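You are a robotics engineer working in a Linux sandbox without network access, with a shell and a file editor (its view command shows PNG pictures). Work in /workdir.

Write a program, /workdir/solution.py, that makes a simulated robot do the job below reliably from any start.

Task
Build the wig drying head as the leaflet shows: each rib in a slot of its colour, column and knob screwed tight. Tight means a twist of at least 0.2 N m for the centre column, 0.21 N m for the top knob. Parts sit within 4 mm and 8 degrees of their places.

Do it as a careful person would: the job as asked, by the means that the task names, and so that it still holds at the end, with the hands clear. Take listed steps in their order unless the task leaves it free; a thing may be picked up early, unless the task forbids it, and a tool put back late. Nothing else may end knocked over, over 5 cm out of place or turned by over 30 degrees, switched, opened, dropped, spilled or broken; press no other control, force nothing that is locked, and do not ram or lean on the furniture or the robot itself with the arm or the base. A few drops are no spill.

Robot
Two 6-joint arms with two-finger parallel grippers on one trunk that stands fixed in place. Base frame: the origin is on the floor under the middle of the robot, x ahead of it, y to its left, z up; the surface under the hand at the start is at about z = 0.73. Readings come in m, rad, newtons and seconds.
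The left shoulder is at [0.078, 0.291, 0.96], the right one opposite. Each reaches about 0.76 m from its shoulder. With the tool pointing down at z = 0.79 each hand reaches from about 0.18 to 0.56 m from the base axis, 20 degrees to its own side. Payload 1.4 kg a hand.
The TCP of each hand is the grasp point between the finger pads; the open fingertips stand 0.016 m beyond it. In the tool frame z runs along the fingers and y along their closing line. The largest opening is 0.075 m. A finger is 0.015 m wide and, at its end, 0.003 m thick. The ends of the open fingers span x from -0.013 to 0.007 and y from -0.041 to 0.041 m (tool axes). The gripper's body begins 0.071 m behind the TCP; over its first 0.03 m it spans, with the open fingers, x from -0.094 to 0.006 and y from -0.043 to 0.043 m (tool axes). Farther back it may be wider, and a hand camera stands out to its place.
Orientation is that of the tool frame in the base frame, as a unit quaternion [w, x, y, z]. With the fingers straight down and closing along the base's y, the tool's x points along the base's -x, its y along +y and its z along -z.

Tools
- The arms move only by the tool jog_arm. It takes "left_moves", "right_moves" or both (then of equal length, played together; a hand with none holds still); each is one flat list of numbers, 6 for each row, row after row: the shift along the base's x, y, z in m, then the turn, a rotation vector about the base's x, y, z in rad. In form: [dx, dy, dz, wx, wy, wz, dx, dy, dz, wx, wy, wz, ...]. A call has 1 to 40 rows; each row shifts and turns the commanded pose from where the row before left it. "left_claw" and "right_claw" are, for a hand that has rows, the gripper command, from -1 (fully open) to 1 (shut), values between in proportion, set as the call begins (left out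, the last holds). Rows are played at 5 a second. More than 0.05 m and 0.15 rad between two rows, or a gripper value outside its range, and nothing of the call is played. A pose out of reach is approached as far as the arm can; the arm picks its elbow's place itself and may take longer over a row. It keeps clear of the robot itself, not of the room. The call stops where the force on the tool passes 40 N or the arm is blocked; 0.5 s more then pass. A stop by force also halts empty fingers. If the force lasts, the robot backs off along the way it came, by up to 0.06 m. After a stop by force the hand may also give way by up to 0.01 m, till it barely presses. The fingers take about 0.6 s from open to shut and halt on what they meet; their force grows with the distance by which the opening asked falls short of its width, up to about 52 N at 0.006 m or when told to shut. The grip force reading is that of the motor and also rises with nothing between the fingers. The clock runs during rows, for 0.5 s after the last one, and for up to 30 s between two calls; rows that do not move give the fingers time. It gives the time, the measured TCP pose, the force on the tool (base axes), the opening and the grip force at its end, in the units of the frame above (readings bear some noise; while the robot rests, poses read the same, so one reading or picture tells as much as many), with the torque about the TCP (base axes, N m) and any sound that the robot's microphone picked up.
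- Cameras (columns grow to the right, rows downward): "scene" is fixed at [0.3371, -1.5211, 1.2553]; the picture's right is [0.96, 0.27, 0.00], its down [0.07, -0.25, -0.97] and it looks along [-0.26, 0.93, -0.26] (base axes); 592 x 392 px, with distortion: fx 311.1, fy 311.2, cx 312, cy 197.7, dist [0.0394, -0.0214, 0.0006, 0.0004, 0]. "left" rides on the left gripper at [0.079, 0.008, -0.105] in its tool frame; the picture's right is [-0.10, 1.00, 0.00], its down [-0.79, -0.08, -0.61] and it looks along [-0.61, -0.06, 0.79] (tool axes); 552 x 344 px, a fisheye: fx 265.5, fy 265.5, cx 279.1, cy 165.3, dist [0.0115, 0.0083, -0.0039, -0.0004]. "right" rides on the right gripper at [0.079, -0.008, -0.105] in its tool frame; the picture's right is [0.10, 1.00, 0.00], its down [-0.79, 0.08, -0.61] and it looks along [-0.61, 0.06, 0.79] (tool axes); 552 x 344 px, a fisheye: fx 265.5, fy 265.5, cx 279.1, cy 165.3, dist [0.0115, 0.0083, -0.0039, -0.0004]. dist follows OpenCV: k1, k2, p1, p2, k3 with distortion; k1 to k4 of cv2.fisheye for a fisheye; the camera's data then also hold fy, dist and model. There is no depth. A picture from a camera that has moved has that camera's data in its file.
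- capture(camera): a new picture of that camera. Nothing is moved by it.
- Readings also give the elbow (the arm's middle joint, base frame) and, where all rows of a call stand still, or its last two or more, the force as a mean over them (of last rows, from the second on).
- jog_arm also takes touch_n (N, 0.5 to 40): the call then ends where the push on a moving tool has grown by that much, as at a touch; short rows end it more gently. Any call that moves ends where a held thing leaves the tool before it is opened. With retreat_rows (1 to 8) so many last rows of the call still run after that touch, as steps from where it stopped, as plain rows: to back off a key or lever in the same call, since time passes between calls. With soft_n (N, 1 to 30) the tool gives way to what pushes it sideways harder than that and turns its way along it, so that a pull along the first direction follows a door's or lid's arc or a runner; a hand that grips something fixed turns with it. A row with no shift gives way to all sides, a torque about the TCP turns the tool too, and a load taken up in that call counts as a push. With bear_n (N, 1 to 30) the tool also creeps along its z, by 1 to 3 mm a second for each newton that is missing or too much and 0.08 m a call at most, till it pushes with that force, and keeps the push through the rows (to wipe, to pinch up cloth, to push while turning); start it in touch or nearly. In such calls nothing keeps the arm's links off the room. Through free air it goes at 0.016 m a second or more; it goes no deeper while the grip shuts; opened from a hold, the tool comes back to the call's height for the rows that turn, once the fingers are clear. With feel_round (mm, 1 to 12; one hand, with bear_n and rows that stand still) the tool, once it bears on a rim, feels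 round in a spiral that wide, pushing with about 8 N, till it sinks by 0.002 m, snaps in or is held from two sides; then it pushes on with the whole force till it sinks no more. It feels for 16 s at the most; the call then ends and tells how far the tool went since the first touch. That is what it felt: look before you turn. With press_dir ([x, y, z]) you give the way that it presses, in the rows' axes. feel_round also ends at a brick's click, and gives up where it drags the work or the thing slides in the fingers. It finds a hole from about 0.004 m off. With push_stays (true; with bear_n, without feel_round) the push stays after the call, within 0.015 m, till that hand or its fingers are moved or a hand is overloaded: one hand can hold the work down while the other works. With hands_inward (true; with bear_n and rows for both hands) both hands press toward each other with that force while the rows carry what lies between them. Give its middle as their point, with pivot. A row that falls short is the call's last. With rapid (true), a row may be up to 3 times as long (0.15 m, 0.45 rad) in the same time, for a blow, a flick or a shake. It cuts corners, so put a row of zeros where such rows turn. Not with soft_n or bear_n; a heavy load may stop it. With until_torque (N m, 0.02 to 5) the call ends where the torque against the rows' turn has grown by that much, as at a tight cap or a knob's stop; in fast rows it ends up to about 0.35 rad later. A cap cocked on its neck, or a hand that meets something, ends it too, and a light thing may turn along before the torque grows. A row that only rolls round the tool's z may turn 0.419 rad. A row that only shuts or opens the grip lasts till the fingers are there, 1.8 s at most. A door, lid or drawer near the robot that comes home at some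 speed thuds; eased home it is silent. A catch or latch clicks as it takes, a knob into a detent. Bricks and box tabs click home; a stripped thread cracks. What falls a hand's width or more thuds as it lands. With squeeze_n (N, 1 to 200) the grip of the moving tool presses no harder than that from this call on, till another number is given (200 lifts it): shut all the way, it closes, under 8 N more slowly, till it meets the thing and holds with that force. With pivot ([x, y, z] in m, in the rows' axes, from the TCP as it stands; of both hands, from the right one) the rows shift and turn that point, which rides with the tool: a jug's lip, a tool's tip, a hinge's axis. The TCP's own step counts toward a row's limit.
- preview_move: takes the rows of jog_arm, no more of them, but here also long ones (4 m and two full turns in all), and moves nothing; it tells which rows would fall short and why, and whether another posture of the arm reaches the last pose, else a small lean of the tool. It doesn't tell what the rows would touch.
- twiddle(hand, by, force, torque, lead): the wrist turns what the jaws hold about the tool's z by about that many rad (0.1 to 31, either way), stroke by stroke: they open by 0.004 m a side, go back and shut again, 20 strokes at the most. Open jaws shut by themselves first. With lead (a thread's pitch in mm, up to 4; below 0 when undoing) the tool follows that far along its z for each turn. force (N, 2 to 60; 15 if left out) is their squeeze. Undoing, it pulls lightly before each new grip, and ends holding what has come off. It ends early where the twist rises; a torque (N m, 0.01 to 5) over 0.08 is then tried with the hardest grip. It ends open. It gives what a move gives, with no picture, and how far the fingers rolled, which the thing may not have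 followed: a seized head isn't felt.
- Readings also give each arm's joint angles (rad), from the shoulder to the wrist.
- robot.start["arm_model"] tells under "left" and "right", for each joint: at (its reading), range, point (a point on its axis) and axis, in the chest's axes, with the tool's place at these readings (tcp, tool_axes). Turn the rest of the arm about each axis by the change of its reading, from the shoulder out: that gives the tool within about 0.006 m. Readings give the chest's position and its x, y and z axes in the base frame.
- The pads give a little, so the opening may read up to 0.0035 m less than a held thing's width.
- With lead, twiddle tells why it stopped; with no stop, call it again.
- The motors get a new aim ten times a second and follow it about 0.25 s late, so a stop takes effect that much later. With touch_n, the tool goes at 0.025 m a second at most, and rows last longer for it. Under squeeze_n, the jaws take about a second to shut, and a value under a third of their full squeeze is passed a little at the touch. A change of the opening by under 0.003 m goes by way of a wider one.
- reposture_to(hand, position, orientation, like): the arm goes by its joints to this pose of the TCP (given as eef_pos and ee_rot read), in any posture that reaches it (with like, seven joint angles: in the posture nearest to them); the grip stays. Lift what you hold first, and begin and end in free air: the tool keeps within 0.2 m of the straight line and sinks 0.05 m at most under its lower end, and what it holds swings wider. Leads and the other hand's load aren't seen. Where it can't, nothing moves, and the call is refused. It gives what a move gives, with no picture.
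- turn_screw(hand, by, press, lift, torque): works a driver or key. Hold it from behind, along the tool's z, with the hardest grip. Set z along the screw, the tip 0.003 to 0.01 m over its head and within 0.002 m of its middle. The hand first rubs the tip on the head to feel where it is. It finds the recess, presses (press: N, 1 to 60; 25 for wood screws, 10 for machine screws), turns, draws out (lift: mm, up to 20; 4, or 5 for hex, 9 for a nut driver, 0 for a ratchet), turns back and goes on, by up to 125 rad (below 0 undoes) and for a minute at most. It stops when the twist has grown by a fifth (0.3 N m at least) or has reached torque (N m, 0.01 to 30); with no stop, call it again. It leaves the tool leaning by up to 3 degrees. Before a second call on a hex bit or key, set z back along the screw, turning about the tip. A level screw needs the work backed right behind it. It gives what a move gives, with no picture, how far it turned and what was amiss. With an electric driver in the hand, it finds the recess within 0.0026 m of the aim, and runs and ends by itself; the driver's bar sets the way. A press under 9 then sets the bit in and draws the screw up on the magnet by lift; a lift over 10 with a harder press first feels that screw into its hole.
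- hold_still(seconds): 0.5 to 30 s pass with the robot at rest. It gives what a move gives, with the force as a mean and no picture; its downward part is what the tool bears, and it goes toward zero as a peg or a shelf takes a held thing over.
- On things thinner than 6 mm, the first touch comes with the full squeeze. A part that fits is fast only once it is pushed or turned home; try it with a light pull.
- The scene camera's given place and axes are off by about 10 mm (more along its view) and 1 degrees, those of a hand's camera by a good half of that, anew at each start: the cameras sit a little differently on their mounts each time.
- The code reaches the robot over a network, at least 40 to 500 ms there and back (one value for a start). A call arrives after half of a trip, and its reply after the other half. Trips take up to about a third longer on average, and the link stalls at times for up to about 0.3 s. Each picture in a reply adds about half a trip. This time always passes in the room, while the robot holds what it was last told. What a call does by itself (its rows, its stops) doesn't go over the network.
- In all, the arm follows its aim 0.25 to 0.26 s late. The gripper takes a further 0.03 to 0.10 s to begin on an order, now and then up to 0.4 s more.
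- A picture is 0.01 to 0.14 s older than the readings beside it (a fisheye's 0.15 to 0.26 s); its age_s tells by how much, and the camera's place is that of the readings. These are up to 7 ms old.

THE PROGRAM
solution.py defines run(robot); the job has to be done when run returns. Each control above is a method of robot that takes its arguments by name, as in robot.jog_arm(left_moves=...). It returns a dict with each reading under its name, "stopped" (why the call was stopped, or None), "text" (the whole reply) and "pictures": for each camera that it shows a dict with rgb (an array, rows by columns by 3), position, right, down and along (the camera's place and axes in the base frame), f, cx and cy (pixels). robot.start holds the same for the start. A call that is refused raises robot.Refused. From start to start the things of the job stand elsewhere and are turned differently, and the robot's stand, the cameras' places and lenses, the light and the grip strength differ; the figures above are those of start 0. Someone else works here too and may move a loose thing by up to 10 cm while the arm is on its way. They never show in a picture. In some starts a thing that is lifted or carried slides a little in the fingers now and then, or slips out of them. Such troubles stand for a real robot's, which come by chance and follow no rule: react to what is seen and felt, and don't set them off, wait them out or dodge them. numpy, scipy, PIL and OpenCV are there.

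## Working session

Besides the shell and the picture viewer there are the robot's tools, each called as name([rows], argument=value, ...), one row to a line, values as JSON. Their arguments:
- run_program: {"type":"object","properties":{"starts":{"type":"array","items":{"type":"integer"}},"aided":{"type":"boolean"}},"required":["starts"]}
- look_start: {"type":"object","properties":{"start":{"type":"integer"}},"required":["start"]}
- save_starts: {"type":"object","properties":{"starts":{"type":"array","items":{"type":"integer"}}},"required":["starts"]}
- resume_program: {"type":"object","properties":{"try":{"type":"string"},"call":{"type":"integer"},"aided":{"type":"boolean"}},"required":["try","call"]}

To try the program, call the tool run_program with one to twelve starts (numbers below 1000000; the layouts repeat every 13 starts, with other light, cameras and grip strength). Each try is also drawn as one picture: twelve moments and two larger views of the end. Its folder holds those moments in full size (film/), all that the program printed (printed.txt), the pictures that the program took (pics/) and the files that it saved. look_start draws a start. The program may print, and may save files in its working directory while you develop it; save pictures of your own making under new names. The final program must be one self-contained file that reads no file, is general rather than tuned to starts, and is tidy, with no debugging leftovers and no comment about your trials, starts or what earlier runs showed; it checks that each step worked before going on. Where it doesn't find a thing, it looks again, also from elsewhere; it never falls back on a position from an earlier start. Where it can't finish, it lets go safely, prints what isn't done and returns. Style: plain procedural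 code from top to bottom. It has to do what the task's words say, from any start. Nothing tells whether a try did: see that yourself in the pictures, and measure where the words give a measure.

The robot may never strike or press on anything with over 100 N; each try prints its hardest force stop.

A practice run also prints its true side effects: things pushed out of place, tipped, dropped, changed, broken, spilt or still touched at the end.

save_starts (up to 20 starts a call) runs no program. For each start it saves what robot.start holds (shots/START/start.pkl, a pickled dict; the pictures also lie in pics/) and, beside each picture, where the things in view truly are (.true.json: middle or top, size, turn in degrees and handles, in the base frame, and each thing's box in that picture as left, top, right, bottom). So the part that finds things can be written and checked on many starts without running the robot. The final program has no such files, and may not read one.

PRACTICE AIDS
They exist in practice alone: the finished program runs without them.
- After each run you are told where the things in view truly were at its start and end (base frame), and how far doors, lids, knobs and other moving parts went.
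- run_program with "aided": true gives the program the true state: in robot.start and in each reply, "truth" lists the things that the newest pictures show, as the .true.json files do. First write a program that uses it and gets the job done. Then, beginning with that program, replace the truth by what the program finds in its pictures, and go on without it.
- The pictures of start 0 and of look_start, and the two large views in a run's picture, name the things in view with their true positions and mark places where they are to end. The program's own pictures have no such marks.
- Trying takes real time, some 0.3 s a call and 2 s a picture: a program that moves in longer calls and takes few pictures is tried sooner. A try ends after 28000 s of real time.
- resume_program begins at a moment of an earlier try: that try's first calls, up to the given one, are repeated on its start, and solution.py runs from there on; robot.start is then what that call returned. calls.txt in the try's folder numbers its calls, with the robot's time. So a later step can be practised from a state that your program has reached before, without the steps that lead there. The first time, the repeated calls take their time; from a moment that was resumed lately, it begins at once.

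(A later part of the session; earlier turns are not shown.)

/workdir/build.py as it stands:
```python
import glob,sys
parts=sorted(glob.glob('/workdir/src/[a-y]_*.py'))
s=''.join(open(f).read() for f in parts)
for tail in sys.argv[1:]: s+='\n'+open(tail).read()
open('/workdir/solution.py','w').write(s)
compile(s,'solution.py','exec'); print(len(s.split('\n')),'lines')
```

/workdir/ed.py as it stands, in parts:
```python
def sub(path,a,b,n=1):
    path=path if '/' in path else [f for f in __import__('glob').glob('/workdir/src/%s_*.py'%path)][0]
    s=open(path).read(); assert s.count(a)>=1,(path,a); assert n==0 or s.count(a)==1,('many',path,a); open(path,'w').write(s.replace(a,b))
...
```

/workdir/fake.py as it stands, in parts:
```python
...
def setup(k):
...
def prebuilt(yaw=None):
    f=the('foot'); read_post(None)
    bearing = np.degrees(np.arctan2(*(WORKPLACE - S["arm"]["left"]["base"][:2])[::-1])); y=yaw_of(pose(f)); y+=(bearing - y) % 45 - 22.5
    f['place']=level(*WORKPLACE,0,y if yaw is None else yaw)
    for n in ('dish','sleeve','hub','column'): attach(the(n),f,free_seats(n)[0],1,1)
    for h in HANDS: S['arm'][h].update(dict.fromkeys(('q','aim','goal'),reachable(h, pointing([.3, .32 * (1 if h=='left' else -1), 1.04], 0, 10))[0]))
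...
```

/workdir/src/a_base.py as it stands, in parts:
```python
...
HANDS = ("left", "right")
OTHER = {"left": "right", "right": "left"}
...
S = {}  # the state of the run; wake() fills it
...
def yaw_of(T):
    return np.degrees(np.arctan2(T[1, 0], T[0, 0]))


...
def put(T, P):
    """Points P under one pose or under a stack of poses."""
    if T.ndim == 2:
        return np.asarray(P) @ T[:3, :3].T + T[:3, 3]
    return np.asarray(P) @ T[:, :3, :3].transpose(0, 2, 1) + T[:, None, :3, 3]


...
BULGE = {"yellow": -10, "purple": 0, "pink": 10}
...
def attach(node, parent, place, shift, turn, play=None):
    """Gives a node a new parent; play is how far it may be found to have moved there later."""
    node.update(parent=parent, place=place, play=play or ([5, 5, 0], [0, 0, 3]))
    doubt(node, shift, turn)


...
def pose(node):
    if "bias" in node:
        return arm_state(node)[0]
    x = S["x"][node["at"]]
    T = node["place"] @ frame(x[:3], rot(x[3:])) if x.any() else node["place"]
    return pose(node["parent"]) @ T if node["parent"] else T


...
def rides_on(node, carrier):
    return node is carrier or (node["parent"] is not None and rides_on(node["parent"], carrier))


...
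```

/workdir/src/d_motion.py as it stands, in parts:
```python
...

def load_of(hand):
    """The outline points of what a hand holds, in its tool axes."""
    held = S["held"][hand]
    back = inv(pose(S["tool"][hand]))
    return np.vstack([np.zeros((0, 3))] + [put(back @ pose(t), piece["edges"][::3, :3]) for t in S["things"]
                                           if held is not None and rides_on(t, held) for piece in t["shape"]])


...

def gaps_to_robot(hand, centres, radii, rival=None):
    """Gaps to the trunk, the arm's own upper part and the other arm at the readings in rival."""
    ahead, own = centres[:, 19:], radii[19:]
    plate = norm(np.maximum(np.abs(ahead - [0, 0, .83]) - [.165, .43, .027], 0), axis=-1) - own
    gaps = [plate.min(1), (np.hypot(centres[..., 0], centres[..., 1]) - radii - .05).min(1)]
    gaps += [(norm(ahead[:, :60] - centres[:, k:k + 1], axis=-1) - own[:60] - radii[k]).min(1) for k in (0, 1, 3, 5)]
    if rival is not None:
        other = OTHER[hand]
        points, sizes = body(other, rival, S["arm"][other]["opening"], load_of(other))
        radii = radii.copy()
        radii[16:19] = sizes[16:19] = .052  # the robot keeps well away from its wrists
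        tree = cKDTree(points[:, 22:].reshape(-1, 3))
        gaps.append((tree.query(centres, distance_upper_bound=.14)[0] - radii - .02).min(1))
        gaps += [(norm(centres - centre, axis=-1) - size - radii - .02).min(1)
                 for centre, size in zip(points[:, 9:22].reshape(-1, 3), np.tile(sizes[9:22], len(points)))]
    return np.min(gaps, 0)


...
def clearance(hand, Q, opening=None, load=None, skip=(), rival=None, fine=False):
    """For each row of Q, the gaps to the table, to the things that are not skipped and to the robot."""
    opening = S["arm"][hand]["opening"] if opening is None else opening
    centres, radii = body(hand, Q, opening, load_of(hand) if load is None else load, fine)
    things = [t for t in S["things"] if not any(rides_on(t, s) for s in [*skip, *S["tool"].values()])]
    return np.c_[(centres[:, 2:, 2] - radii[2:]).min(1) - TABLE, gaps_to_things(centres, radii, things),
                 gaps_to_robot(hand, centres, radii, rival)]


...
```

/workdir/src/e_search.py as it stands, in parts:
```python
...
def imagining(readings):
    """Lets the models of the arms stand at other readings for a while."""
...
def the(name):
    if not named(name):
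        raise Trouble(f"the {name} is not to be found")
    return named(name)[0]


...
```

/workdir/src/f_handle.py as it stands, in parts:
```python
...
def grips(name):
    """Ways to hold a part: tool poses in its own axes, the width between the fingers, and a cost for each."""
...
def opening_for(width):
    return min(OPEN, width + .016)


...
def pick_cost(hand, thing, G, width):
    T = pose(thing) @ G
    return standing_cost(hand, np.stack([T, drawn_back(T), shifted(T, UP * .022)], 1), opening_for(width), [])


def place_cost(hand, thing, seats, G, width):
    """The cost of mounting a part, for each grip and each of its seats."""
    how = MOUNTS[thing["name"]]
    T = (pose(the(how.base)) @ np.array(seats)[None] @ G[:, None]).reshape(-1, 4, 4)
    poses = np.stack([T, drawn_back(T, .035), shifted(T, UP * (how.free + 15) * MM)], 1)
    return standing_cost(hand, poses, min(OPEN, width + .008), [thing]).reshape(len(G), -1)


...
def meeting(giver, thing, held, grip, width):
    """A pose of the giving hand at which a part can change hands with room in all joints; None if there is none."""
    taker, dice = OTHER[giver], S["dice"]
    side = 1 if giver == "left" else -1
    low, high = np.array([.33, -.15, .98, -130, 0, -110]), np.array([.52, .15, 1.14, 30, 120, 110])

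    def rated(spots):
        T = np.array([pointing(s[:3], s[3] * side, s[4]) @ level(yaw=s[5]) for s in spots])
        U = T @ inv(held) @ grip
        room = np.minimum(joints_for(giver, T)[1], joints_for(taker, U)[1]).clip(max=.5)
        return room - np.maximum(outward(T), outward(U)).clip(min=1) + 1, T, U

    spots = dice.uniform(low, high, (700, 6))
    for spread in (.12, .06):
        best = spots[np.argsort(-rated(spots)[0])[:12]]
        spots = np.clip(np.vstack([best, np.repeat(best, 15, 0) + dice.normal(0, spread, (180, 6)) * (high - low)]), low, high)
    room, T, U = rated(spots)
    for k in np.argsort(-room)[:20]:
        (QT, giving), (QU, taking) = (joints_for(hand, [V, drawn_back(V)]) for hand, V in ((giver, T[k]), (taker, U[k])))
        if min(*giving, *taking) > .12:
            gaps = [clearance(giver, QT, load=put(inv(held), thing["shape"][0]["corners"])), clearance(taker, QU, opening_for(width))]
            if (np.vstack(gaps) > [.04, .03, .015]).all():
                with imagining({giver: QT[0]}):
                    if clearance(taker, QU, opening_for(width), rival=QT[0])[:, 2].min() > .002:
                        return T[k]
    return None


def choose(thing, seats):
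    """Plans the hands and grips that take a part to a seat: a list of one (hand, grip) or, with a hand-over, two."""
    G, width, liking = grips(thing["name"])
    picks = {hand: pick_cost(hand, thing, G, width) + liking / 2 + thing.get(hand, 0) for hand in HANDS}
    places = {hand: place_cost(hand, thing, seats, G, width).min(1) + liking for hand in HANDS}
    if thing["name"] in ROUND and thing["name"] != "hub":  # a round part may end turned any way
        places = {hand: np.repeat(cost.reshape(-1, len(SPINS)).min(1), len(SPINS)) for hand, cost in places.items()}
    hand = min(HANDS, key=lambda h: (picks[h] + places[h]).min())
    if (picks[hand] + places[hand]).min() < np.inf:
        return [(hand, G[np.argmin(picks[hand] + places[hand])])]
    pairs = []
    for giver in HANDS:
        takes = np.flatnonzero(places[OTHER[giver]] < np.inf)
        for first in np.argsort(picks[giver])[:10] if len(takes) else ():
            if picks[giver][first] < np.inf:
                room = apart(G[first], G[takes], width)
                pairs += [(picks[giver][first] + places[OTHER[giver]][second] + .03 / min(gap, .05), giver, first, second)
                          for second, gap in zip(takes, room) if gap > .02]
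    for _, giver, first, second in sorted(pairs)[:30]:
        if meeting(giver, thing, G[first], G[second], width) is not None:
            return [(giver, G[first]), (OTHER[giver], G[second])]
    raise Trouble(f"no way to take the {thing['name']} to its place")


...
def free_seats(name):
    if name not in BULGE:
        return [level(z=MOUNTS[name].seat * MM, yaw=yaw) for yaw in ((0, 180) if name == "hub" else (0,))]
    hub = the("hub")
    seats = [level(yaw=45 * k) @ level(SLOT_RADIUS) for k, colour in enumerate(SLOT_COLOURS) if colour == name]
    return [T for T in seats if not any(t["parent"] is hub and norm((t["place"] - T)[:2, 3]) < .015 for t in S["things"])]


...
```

```bash
cd /workdir; cat fake.py; cat ed.py; cat lg.sh; cat exp/state.py; cat ov.py cr.py
```

```text
"""planner test: kinematic fake robot, perfect knowledge"""
exec(open("/workdir/dev.py").read())
import traceback
class Fake:
    class Refused(Exception): pass
    def __init__(s,start): s.start=start; s.clock=0; s.calls=0; s.looks=0; s.open={h:.075 for h in HANDS}; s.width=None
    def preview_move(s,**k): return {'text':'ok'}
    def jog_arm(s,**k):
        s.calls+=1; r={'stopped':None,'text':''}
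        for h in HANDS:
            a=S['arm'][h]; q=a['q']
            if h+'_moves' in k:
                rows=np.reshape(k[h+'_moves'],(-1,6)); s.clock+=len(rows)*.2+.8
                assert norm(rows[:,:3],axis=1).max()<=.05 and norm(rows[:,3:],axis=1).max()<=.15
                q=a['goal']
            if h+'_claw' in k:
                s.open[h]=(1-k[h+'_claw'])/2*OPEN or s.width-.001
            T=chain(h,q[None])[0][0]; x,y,z,w=Rotation.from_matrix(T[:3,:3]).as_quat()
            s.turns=getattr(s,'turns',0)+('squeeze_n' in k); r[h+'_torque']=[0,0,.5*(s.turns>14)]
            r.update({h+'_joint angles':np.insert(q,2,0),h+'_eef_pos':T[:3,3],h+'_ee_rot':[w,x,y,z],h+'_opening':s.open[h]})
        return r
def look(hand):
    S['robot'].looks+=1
    for t in S['things']: t['support']=1
    S['P']=S['P']*.3
    return blind_view(hand)
def read_post(v):
    f=the('foot'); f['shape']=[f['shape'][0],S['shapes']['post'][0],f['shape'][2]]
_fw=find_way
def find_way(*a):
    t=time.time(); w=_fw(*a)
    if time.time()-t>1.5 or len(w)>3: print('      way %.1f s'%(time.time()-t),len(w))
    return w
_ci=close_in
def close_in(hand,thing,grip,width,eyes):
    S['robot'].width=width; T=pose(thing)@grip; q=joints_for(hand,T)
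    print('   take',hand[0],thing['name'],'at',(grip[:3,3]*1e3).round(),'pitch %.0f head %.0f'%(np.degrees(np.arccos(-T[2,2])),np.degrees(np.arctan2(T[1,2]-T[1,0],T[0,2]-T[0,0]))),T[:3,3],'room',q[1],flush=True)
    _ci(hand,thing,grip,width,eyes)
_ls=longest_stroke
def longest_stroke(t,o):
    r=_ls(t,o); S['robot'].width=o-.022; S['robot'].turns=0; print('   stroke',r[0],r[1][[0,-1]],r[2]); return r
_ti=thread_in
def thread_in(hand,thing,base,seat):
    T=over_seat(thing,base,seat,0); q=joints_for(hand,T); o=pose(S['camera'][OTHER[hand]])[:3,3]-pose(thing)[:3,3]
    print('   put ',hand[0],'slot %.0f'%yaw_of(pose(base)@seat),'pitch %.0f head %.0f'%(np.degrees(np.arccos(-T[2,2])),np.degrees(np.arctan2(T[1,2]-T[1,0],T[0,2]-T[0,0]))),'room',q[1],'gaps',clearance(hand,q[0],load=np.zeros((0,3)),fine=True)[0]*1e3,'eye',o*1e3,flush=True)
    _ti(hand,thing,base,seat)
def setup(k):
    s=pickle.load(open(f'shots/{k}/start.pkl','rb')); R=Fake(s); wake(R); tr=truth_of(k)
    add_=[(n,T) for n,T in tr if n not in BULGE and n!='holder']
    if not any(n=='knob' for n,_ in add_): add_.append(('knob',level(.18,.42,TABLE)))
    if not any(n=='sleeve' for n,_ in add_): add_.append(('sleeve',level(.22,.30,TABLE)))
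    for n,T in add_:
        t=new_thing(n,S['table'],inv(pose(S['table']))@T,[1,1,0],[0,0,1]); t['proof']=[0,0]; S['things'].append(t)
    for side in (1,-1):
        ribs=[(n,T) for n,T in tr if n in BULGE and T[1,3]*side>.1*side]
        assert len(ribs)==4,(k,side,len(ribs))
        H=level(*np.mean([T[:2,3] for _,T in ribs],0),TABLE,yaw_of(ribs[0][1]))
        h=new_thing('holder',S['table'],inv(pose(S['table']))@H,[1,1,0],[0,0,1]); h.update(proof=[0,0],read=True); S['things'].append(h)
        S['things']+=[new_thing(n,h,inv(H)@T,.4,1) for n,T in ribs]
    return R
def prebuilt(yaw=None):
    f=the('foot'); read_post(None)
    bearing = np.degrees(np.arctan2(*(WORKPLACE - S["arm"]["left"]["base"][:2])[::-1])); y=yaw_of(pose(f)); y+=(bearing - y) % 45 - 22.5
    f['place']=level(*WORKPLACE,0,y if yaw is None else yaw)
    for n in ('dish','sleeve','hub','column'): attach(the(n),f,free_seats(n)[0],1,1)
    for h in HANDS: S['arm'][h].update(dict.fromkeys(('q','aim','goal'),reachable(h, pointing([.3, .32 * (1 if h=='left' else -1), 1.04], 0, 10))[0]))
if __name__=='__main__':
  for k in map(int,sys.argv[1:]):
    R=setup(k); t0=time.time(); PRE=os.environ.get('PRE')
    if PRE: prebuilt()
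    try:
        for st in STEPS[7 if PRE else 0:]:
            t1=time.time(); c=R.clock; do(st); print(k,st,'cpu %.1f sim %.0f'%(time.time()-t1,R.clock-c),flush=True)
    except Trouble as e: print('TROUBLE',k,st,e); print(''.join(traceback.format_tb(e.__traceback__)[-4:]))
    print('total',k,'cpu %.0f sim %.0f calls %d looks %d'%(time.time()-t0,R.clock,R.calls,R.looks))
def sub(path,a,b,n=1):
    path=path if '/' in path else [f for f in __import__('glob').glob('/workdir/src/%s_*.py'%path)][0]
    s=open(path).read(); assert s.count(a)>=1,(path,a); assert n==0 or s.count(a)==1,('many',path,a); open(path,'w').write(s.replace(a,b))
def redo(path,name,new):
    """replace a whole top-level def"""
    import re,glob
    path=glob.glob('/workdir/src/%s_*.py'%path)[0]; s=open(path).read()
    m=re.search(r'^def %s\(.*?(?=\n\n\n|\Z)'%name,s,re.S|re.M); assert m,name
    tail=s[m.end():]
    open(path,'w').write(s[:m.start()]+new.strip('\n')+(tail if tail else '\n') if new.strip() else s[:m.start()]+tail.lstrip('\n'))
#!/bin/bash
# lg.sh run from to [width]
d=$(ls -d /workdir/runs/$(printf %03d ${1%%_*})_*$([[ $1 == *_* ]] && echo start${1##*_}) | head -1)
grep -v "^  File\|^    [a-z~^]\|^$" $d/log.txt | awk -v a=$2 -v b=$3 '$1>=a && $1<=b' | sed -E 's/ \| (left|right) joints allow[^|]*//g; s/(left|right) joints allow[^|]*//; s/; (pu|ye|pi)[0-9]+\b//g; s/ +/ /g; s/jog_arm //' | cut -c1-${4:-170}
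import pickle as _pk
def save_state(path,**more):
    ids={id(p):(n,i) for n,sh in S['shapes'].items() for i,p in enumerate(sh)}
    ids.update({id(sh):(n,None) for n,sh in S['shapes'].items()})
    class P_(_pk.Pickler):
        def persistent_id(s,o): return ids.get(id(o))
    with open(path,'wb') as f: P_(f).dump(dict(S={k:v for k,v in S.items() if k not in('robot','shapes','reply')},**more))
_SH={}
def load_state(path,robot=None):
    if not _SH: _SH.update(make_shapes())
    class U_(_pk.Unpickler):
        def persistent_load(s,k): return _SH[k[0]] if k[1] is None else _SH[k[0]][k[1]]
    d=U_(open(path,'rb')).load(); S.clear(); S.update(d['S'],robot=robot,shapes=_SH); return d
import sys,cv2,numpy as np,glob
run=glob.glob('/workdir/runs/%03d_*'%int(sys.argv[1].split('_')[0])+(sys.argv[1].split('_')[1] if '_' in sys.argv[1] else ''))[0]
ims=[cv2.imread('%s/o_%03d.jpg'%(run,int(k))) for k in sys.argv[2:]]
sc=1 if len(ims)<=2 else .85 if len(ims)<=4 else .6
ims=[cv2.resize(i,None,fx=sc,fy=sc,interpolation=cv2.INTER_AREA) for i in ims]
cols=1 if len(ims)<=2 else 2 if len(ims)<=4 else 3
h,w=ims[0].shape[:2]; c=np.zeros(((len(ims)+cols-1)//cols*h,cols*w,3),np.uint8)
for k,i in enumerate(ims): c[k//cols*h:k//cols*h+h,k%cols*w:k%cols*w+w]=i
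cv2.imwrite('/workdir/v/a.png',c)
"""cr.py run n:thing:x,y,z ... -> zoomed crops"""
exec(open('dev.py').read())
ims=[]
for a in sys.argv[2:]:
    n,name,p,*w=a.split(':'); w=int(w[0]) if w else 50
    hand,pic,tr=load_look(sys.argv[1],int(n)); v=blind_view(hand)
    t=S['held'][name] if name in HANDS else named(name)[0]
    u,vv=project(v,put(pose(t),np.array([eval(p)])*MM))[0]
    im=cv2.getRectSubPix(np.ascontiguousarray(pic['rgb'][:,:,::-1]),(2*w,2*w),(float(u),float(vv)))
    im=cv2.resize(im,(560,560),interpolation=cv2.INTER_CUBIC)[::-1,::-1]
    ims.append((255*(im/255.)**.55).astype(np.uint8))
tile(ims,min(len(ims),3))
```

```bash
cd /workdir; python3 build.py; (PRE=1 timeout 500 python3 fake.py 0 > /tmp/f0.txt 2>&1 &) ; PRE=1 timeout 500 python3 fake.py 9 > /tmp/f9.txt 2>&1; sleep 20; cut -c1-170 /tmp/f0.txt /tmp/f9.txt
```

```text
1812 lines
   take r pink at [-31.   0. 115.] pitch 80 head 43 [ 0.76 -0.18  0.85] room [0.28]
TROUBLE 0 rib no place to change hands
  File "/workdir/fake.py", line 73, in <module>
    t1=time.time(); c=R.clock; do(st); print(k,st,'cpu %.1f sim %.0f'%(time.time()-t1,R.clock-c),flush=True)
                               ~~^^^^
  File "/workdir/src/g_run.py", line 22, in do
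    install(next_rib() if step == "rib" else the(step))
    ~~~~~~~^^^^^^^^^^^^^^^^^^^^^^^^^^^^^^^^^^^^^^^^^^^^
  File "/workdir/src/f_handle.py", line 350, in install
    hand_over(plan[0][0], thing, plan[1][1])
    ~~~~~~~~~^^^^^^^^^^^^^^^^^^^^^^^^^^^^^^^
  File "/workdir/src/f_handle.py", line 201, in hand_over
    raise Trouble("no place to change hands")

total 0 cpu 5 sim 9 calls 6 looks 2
   take r pink at [-31.   0. 114.] pitch 90 head 58 [ 0.73 -0.18  0.85] room [0.38]
TROUBLE 9 rib no place to change hands
  File "/workdir/fake.py", line 73, in <module>
    t1=time.time(); c=R.clock; do(st); print(k,st,'cpu %.1f sim %.0f'%(time.time()-t1,R.clock-c),flush=True)
                               ~~^^^^
  File "/workdir/src/g_run.py", line 22, in do
    install(next_rib() if step == "rib" else the(step))
    ~~~~~~~^^^^^^^^^^^^^^^^^^^^^^^^^^^^^^^^^^^^^^^^^^^^
  File "/workdir/src/f_handle.py", line 350, in install
    hand_over(plan[0][0], thing, plan[1][1])
    ~~~~~~~~~^^^^^^^^^^^^^^^^^^^^^^^^^^^^^^^
  File "/workdir/src/f_handle.py", line 201, in hand_over
    raise Trouble("no place to change hands")

total 9 cpu 6 sim 10 calls 6 looks 2
```

```bash
cd /workdir; cat > /tmp/e.py <<'EOF'
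exec(open('/workdir/ed.py').read())
sub('d','''def gaps_to_robot(hand, centres, radii, rival=None):
    """Gaps to the trunk, the arm's own upper part and the other arm at the readings in rival."""''','''def gaps_to_robot(hand, centres, radii, rival, rival_load):
    """Gaps to the trunk, the arm's own upper part and the other arm at the readings in rival."""''')
sub('d','''S["arm"][other]["opening"], load_of(other))''','''S["arm"][other]["opening"], rival_load)''')
sub('d','''def load_of(hand):
    """The outline points of what a hand holds, in its tool axes."""
    held = S["held"][hand]
    back = inv(pose(S["tool"][hand]))
    return np.vstack([np.zeros((0, 3))] + [put(back @ pose(t), piece["edges"][::3, :3]) for t in S["things"]
                                           if held is not None and rides_on(t, held) for piece in t["shape"]])''','''def load_of(hand, skip=()):
    """The outline points of what a hand holds, in its tool axes."""
    tool = S["tool"][hand]
    held = [t for t in S["things"] if rides_on(t, tool) and not any(t is s for s in skip)]
    return np.vstack([np.zeros((0, 3))] + [put(inv(pose(tool)) @ pose(t), piece["edges"][::3, :3])
                                           for t in held for piece in t["shape"]])''')
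sub('d','''gaps_to_robot(hand, centres, radii, rival)]''','''gaps_to_robot(hand, centres, radii, rival, load_of(OTHER[hand], skip))]''')
sub('f','''                with imagining({giver: QT[0]}):
                    if clearance(taker, QU, opening_for(width), rival=QT[0])[:, 2].min() > .002:
                        return T[k]''','''                if clearance(taker, QU, opening_for(width), skip=[thing], rival=QT[0])[:, 2].min() > .002:
                    return T[k]''')
sub('f','if gap > .02]','if gap > .027]')
EOF
python3 /tmp/e.py; python3 build.py; (PRE=1 timeout 500 python3 fake.py 0 > /tmp/f0.txt 2>&1 &) ; PRE=1 timeout 500 python3 fake.py 9 > /tmp/f9.txt 2>&1; sleep 10; cut -c1-170 /tmp/f0.txt /tmp/f9.txt
```

```text
1811 lines
   take r pink at [-31.   0. 115.] pitch 80 head 43 [ 0.76 -0.18  0.85] room [0.28]
   take l pink at [36.  0. 74.] pitch 44 head 12 [0.45 0.17 1.06] room [0.74]
   put  l slot 66 pitch 20 head 66 room [0.62] gaps [130.65  47.36 172.85] eye [-228.97  -22.42   99.81]
0 rib cpu 8.2 sim 48
   take r purple at [-31.   0. 115.] pitch 80 head 43 [ 0.73 -0.15  0.85] room [0.61]
      way 4.9 s 4
   take l purple at [26.  0. 74.] pitch 65 head -41 [ 0.48 -0.12  0.99] room [0.54]
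   put  l slot -159 pitch 20 head -159 room [0.59] gaps [130.65  45.39  41.59] eye [  46.07 -240.78   38.02]
0 rib cpu 14.9 sim 51
   take r yellow at [-31.   0. 116.] pitch 70 head 43 [ 0.7  -0.11  0.85] room [0.69]
   take l yellow at [18. -0. 72.] pitch 60 head -105 [0.37 0.01 1.06] room [0.56]
      way 5.0 s 3
      way 2.7 s 3
   put  l slot 156 pitch 50 head -24 room [0.42] gaps [128.33  35.13   3.87] eye [ -97.73 -223.92  140.96]
0 rib cpu 17.7 sim 41
   take r purple at [-31.   0. 116.] pitch 70 head 43 [ 0.67 -0.08  0.85] room [0.88]
   take l purple at [27. -0. 50.] pitch 61 head -94 [0.51 0.15 1.04] room [0.64]
   put  l slot 111 pitch 50 head -69 room [0.35] gaps [105.83  19.75  56.12] eye [-101.29 -172.47  202.36]
0 rib cpu 11.6 sim 45
   take l purple at [19.  0. 89.] pitch 10 head 20 [0.4  0.26 0.83] room [0.91]
      way 1.6 s 3
   put  l slot -69 pitch 10 head -69 room [0.49] gaps [145.53  21.83 140.49] eye [-219.81  -42.6    89.89]
0 rib cpu 10.2 sim 33
   take l yellow at [ 9.  0. 89.] pitch 10 head 20 [0.37 0.3  0.83] room [0.96]
   put  l slot -24 pitch 10 head -24 room [0.51] gaps [145.53  15.08 151.12] eye [-189.94 -159.91  141.24]
0 rib cpu 9.6 sim 31
   take l pink at [29.  0. 90.] pitch 0 head 20 [0.37 0.35 0.83] room [0.74]
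   take r pink at [-31.   0. 114.] pitch 90 head 58 [ 0.73 -0.18  0.85] room [0.38]
   take l pink at [36.  0. 74.] pitch 46 head 1 [0.45 0.16 1.05] room [0.66]
   put  l slot -159 pitch 20 head -159 room [0.62] gaps [130.65  47.36  33.63] eye [  75.88 -266.22   67.35]
9 rib cpu 11.4 sim 51
   take r purple at [-31.   0. 115.] pitch 80 head 58 [ 0.69 -0.16  0.85] room [0.57]
   take l purple at [26.  0. 74.] pitch 38 head 37 [0.43 0.21 1.08] room [0.62]
   put  l slot 66 pitch 20 head 66 room [0.59] gaps [130.65  45.39 169.43] eye [  71.17 -227.68  101.66]
9 rib cpu 10.7 sim 50
   take r yellow at [-31.   0. 116.] pitch 70 head 58 [ 0.65 -0.13  0.85] room [0.69]
   take l yellow at [18. -0. 50.] pitch 65 head -93 [0.45 0.1  0.96] room [0.63]
      way 5.3 s 4
   put  l slot 111 pitch 50 head -69 room [0.37] gaps [105.83  19.75  59.22] eye [ -88.84 -204.06  124.52]
9 rib cpu 16.3 sim 45
   take r purple at [  0.   0. 106.] pitch 40 head 58 [ 0.63 -0.08  0.84] room [0.18]
      way 0.9 s 4
   put  r slot -24 pitch 40 head -24 room [0.55] gaps [161.08   0.75  86.62] eye [-100.24  278.75   73.56]
9 rib cpu 8.8 sim 34
   take l purple at [20.  0. 90.] pitch 0 head 3 [0.37 0.41 0.83] room [0.72]
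      way 2.9 s 3
   put  l slot -114 pitch 0 head -114 room [0.36] gaps [147.    27.16 103.07] eye [  71.16 -279.25   34.68]
9 rib cpu 11.1 sim 35
   take l pink at [29.  0. 90.] pitch 0 head 3 [0.38 0.36 0.83] room [0.72]
      way 4.3 s 2
   put  l slot 21 pitch 0 head 21 room [0.35] gaps [147.    28.68 181.79] eye [  71.54 -230.34    2.42]
9 rib cpu 12.5 sim 28
TROUBLE 9 rib no way to take the purple to its place
  File "/workdir/fake.py", line 73, in <module>
    t1=time.time(); c=R.clock; do(st); print(k,st,'cpu %.1f sim %.0f'%(time.time()-t1,R.clock-c),flush=True)
                               ~~^^^^
  File "/workdir/src/g_run.py", line 22, in do
    install(next_rib() if step == "rib" else the(step))
    ~~~~~~~^^^^^^^^^^^^^^^^^^^^^^^^^^^^^^^^^^^^^^^^^^^^
  File "/workdir/src/f_handle.py", line 346, in install
    plan = choose(thing, seats)
  File "/workdir/src/f_handle.py", line 129, in choose
    raise Trouble(f"no way to take the {thing['name']} to its place")

total 9 cpu 72 sim 243 calls 120 looks 48
```

```bash
cd /workdir; cat /tmp/f0.txt | tail -12 | cut -c1-170; cat > w7.py <<'EOF'
import sys; argv=sys.argv; sys.argv=argv[:1]
exec(open('fake.py').read().split("if __name__")[0])
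k=int(argv[1]); R=setup(k); prebuilt()
hub=the('hub')
# picks
ribs=[t for t in S['things'] if t['name'] in BULGE]
def show(c):
    c=c.reshape(6,2,13)
    return ' | '.join(' '.join(''.join('.' if v==np.inf else str(min(9,int(v*3))) for v in c[i,j]) for i in range(6)) for j in range(2))
for t in ribs:
    G,w,_=grips(t['name'])
    for h in HANDS:
        c=pick_cost(h,t,G,w)
        if c.min()<np.inf: print('pick %-6s %s %s yaw %4.0f'%(t['name'],h[0],pose(t)[:2,3].round(2),yaw_of(pose(t))),'\n            ',show(c))
for t in ribs: attach(t,hub,free_seats(t['name'])[0],1,1)
for t in sorted(ribs,key=lambda t:yaw_of(pose(t))):
    G,w,_=grips(t['name'])
    for h in HANDS:
        c=place_cost(h,t,[t['place']],G,w)[:,0]
        print('%-3s %s %4.0f  '%(t['name'][:3],h[0],yaw_of(pose(t))),show(c))
EOF
python3 w7.py 9
```

```text
   take l pink at [29.  0. 90.] pitch 0 head 20 [0.37 0.35 0.83] room [0.74]
      way 10.4 s 3
   put  l slot -114 pitch 0 head -114 room [0.35] gaps [147.    28.68  99.25] eye [  48.71 -299.05   62.05]
0 rib cpu 18.7 sim 33
   take l purple at [20.  0. 90.] pitch 0 head 20 [0.35 0.39 0.83] room [0.76]
      way 2.6 s 3
   put  l slot 21 pitch 0 head 21 room [0.36] gaps [147.    27.16 175.83] eye [ -65.95 -233.62  172.71]
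0 rib cpu 10.3 sim 32
   take r crown at [-4. -3. 20.] pitch 35 head 8 [ 0.65 -0.27  0.75] room [0.55]
   put  r slot 21 pitch 35 head 51 room [1.02] gaps [189.9    6.3  128.24] eye [  8.02 229.36 154.5 ]
0 crown cpu 8.6 sim 30
   take l knob at [ 5.  0. 19.] pitch 37 head -21 [0.18 0.42 0.75] room [0.81]
pick yellow l [0.35 0.32] yaw    3 
             4334.7....... 33333.57..... 33333447..... 32233337..... 33223336..... 33222339..... | ............. ............. ............. ............. ............. .............
pick purple l [0.35 0.41] yaw    3 
             4333......... 433334.6..... 432333458.... 42223336..... 43223335..... 3222233...... | ............. ............. ............. ............. ............. .............
pick pink   l [0.35 0.36] yaw    3 
             3333......... 433333....... 53233335..... 42222335..... 42223335..... 3322233...... | ............. ............. ............. ............. ............. .............
pick purple l [0.36 0.27] yaw    3 
             3333......... 333334.6..... 43233345..... 42223335..... 33223335..... 33222336..... | ............. ............. ............. ............. ............. .............
pick yellow r [ 0.67 -0.11] yaw   58 
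             ............. .......833... .......6333.. .......33333. .......32222. .......22222. | ............. ............. ............. ............. ............. .............
pick purple r [ 0.63 -0.08] yaw   58 
             ............. .......553... .......4333.. ......533333. ......332223. ......222222. | ............. ............. ............. ............. ............. .............
pick pink   r [ 0.74 -0.15] yaw   58 
             ............. ............. ............. ............. ..........33. ..........22. | ............. ............. ............. ............. ............. .............
pick purple r [ 0.7  -0.13] yaw   58 
             ............. .........4... .........43.. .........333. ........4322. ........3222. | ............. ............. ............. ............. ............. .............
pin l -159   12........... 111.......... 111124....... 11112........ 22224........ ............. | ...2113...... ...11114..... ..111112..... .42111125.... ..3222223.... .............
pin r -159   ............. ............. ............. ............. ............. ............. | ...2112...... ...11112..... ..211111..... ..2111112.... ..4221122.... .............
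pur l -114   .3........... .2123........ .31112....... ..22235...... ..333........ ............. | ............. ............. ............. ..5.......... ............. .............
pur r -114   ............. ............. ............. ............. ............. ............. | ....111124... ...1111112... ..21111112... ..321111123.. ...32212223.. .............
yel l  -69   ............. ..22......... ..3224....... ..422........ ..534........ ............. | ............. ............. ............. ............. ............. .............
yel r  -69   13........... 1123......... 1123......... 2225......... 334.......... ............. | ............. ............. ............. ............. ............. .............
pur l  -24   ............. ..323........ ...112....... ...1225...... ..523........ ............. | ............. ............. ............. ............. ............. .............
pur r  -24   .4........... ..223........ ..2122....... ..42235...... ..533........ ............. | ............. ............. ............. ............. ............. .............
pin l   21   .2........... .21.......... ..1112....... ..21123...... ..2223....... ............. | ............. ............. ............. .44.......... ..4.......... .............
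pin r   21   ............. ............. ....12....... ...2123...... ...323....... ............. | ............. ............. ............. ............. ............. .............
pur l   66   12........... 11123........ 111125....... 11123........ 22234........ ............. | ....1111..... ...11111..... ..211111..... ..3211112.... ...322222.... .............
pur r   66   ............. ...63........ ....12....... ...2225...... ...33........ ............. | ............. ............. ............. ............. ............. .............
yel l  111   ............. ............. ............. ............. ............. ............. | ....211124... ...2111113... ..42111112... ...2111112... ....3222224.. .............
yel r  111   ............. ............. ............. ............. ............. ............. | ............. ............. ............. ............. ............. .............
pur l  156   ............. ............. ............. ............. ............. ............. | ....112...... ...11113..... ..211111..... ..3211112.... ...322222.... .............
pur r  156   ............. ............. ............. ............. ............. ............. | ....213...... ...21124..... ..321124..... ..322224..... ...33234..... .............
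```

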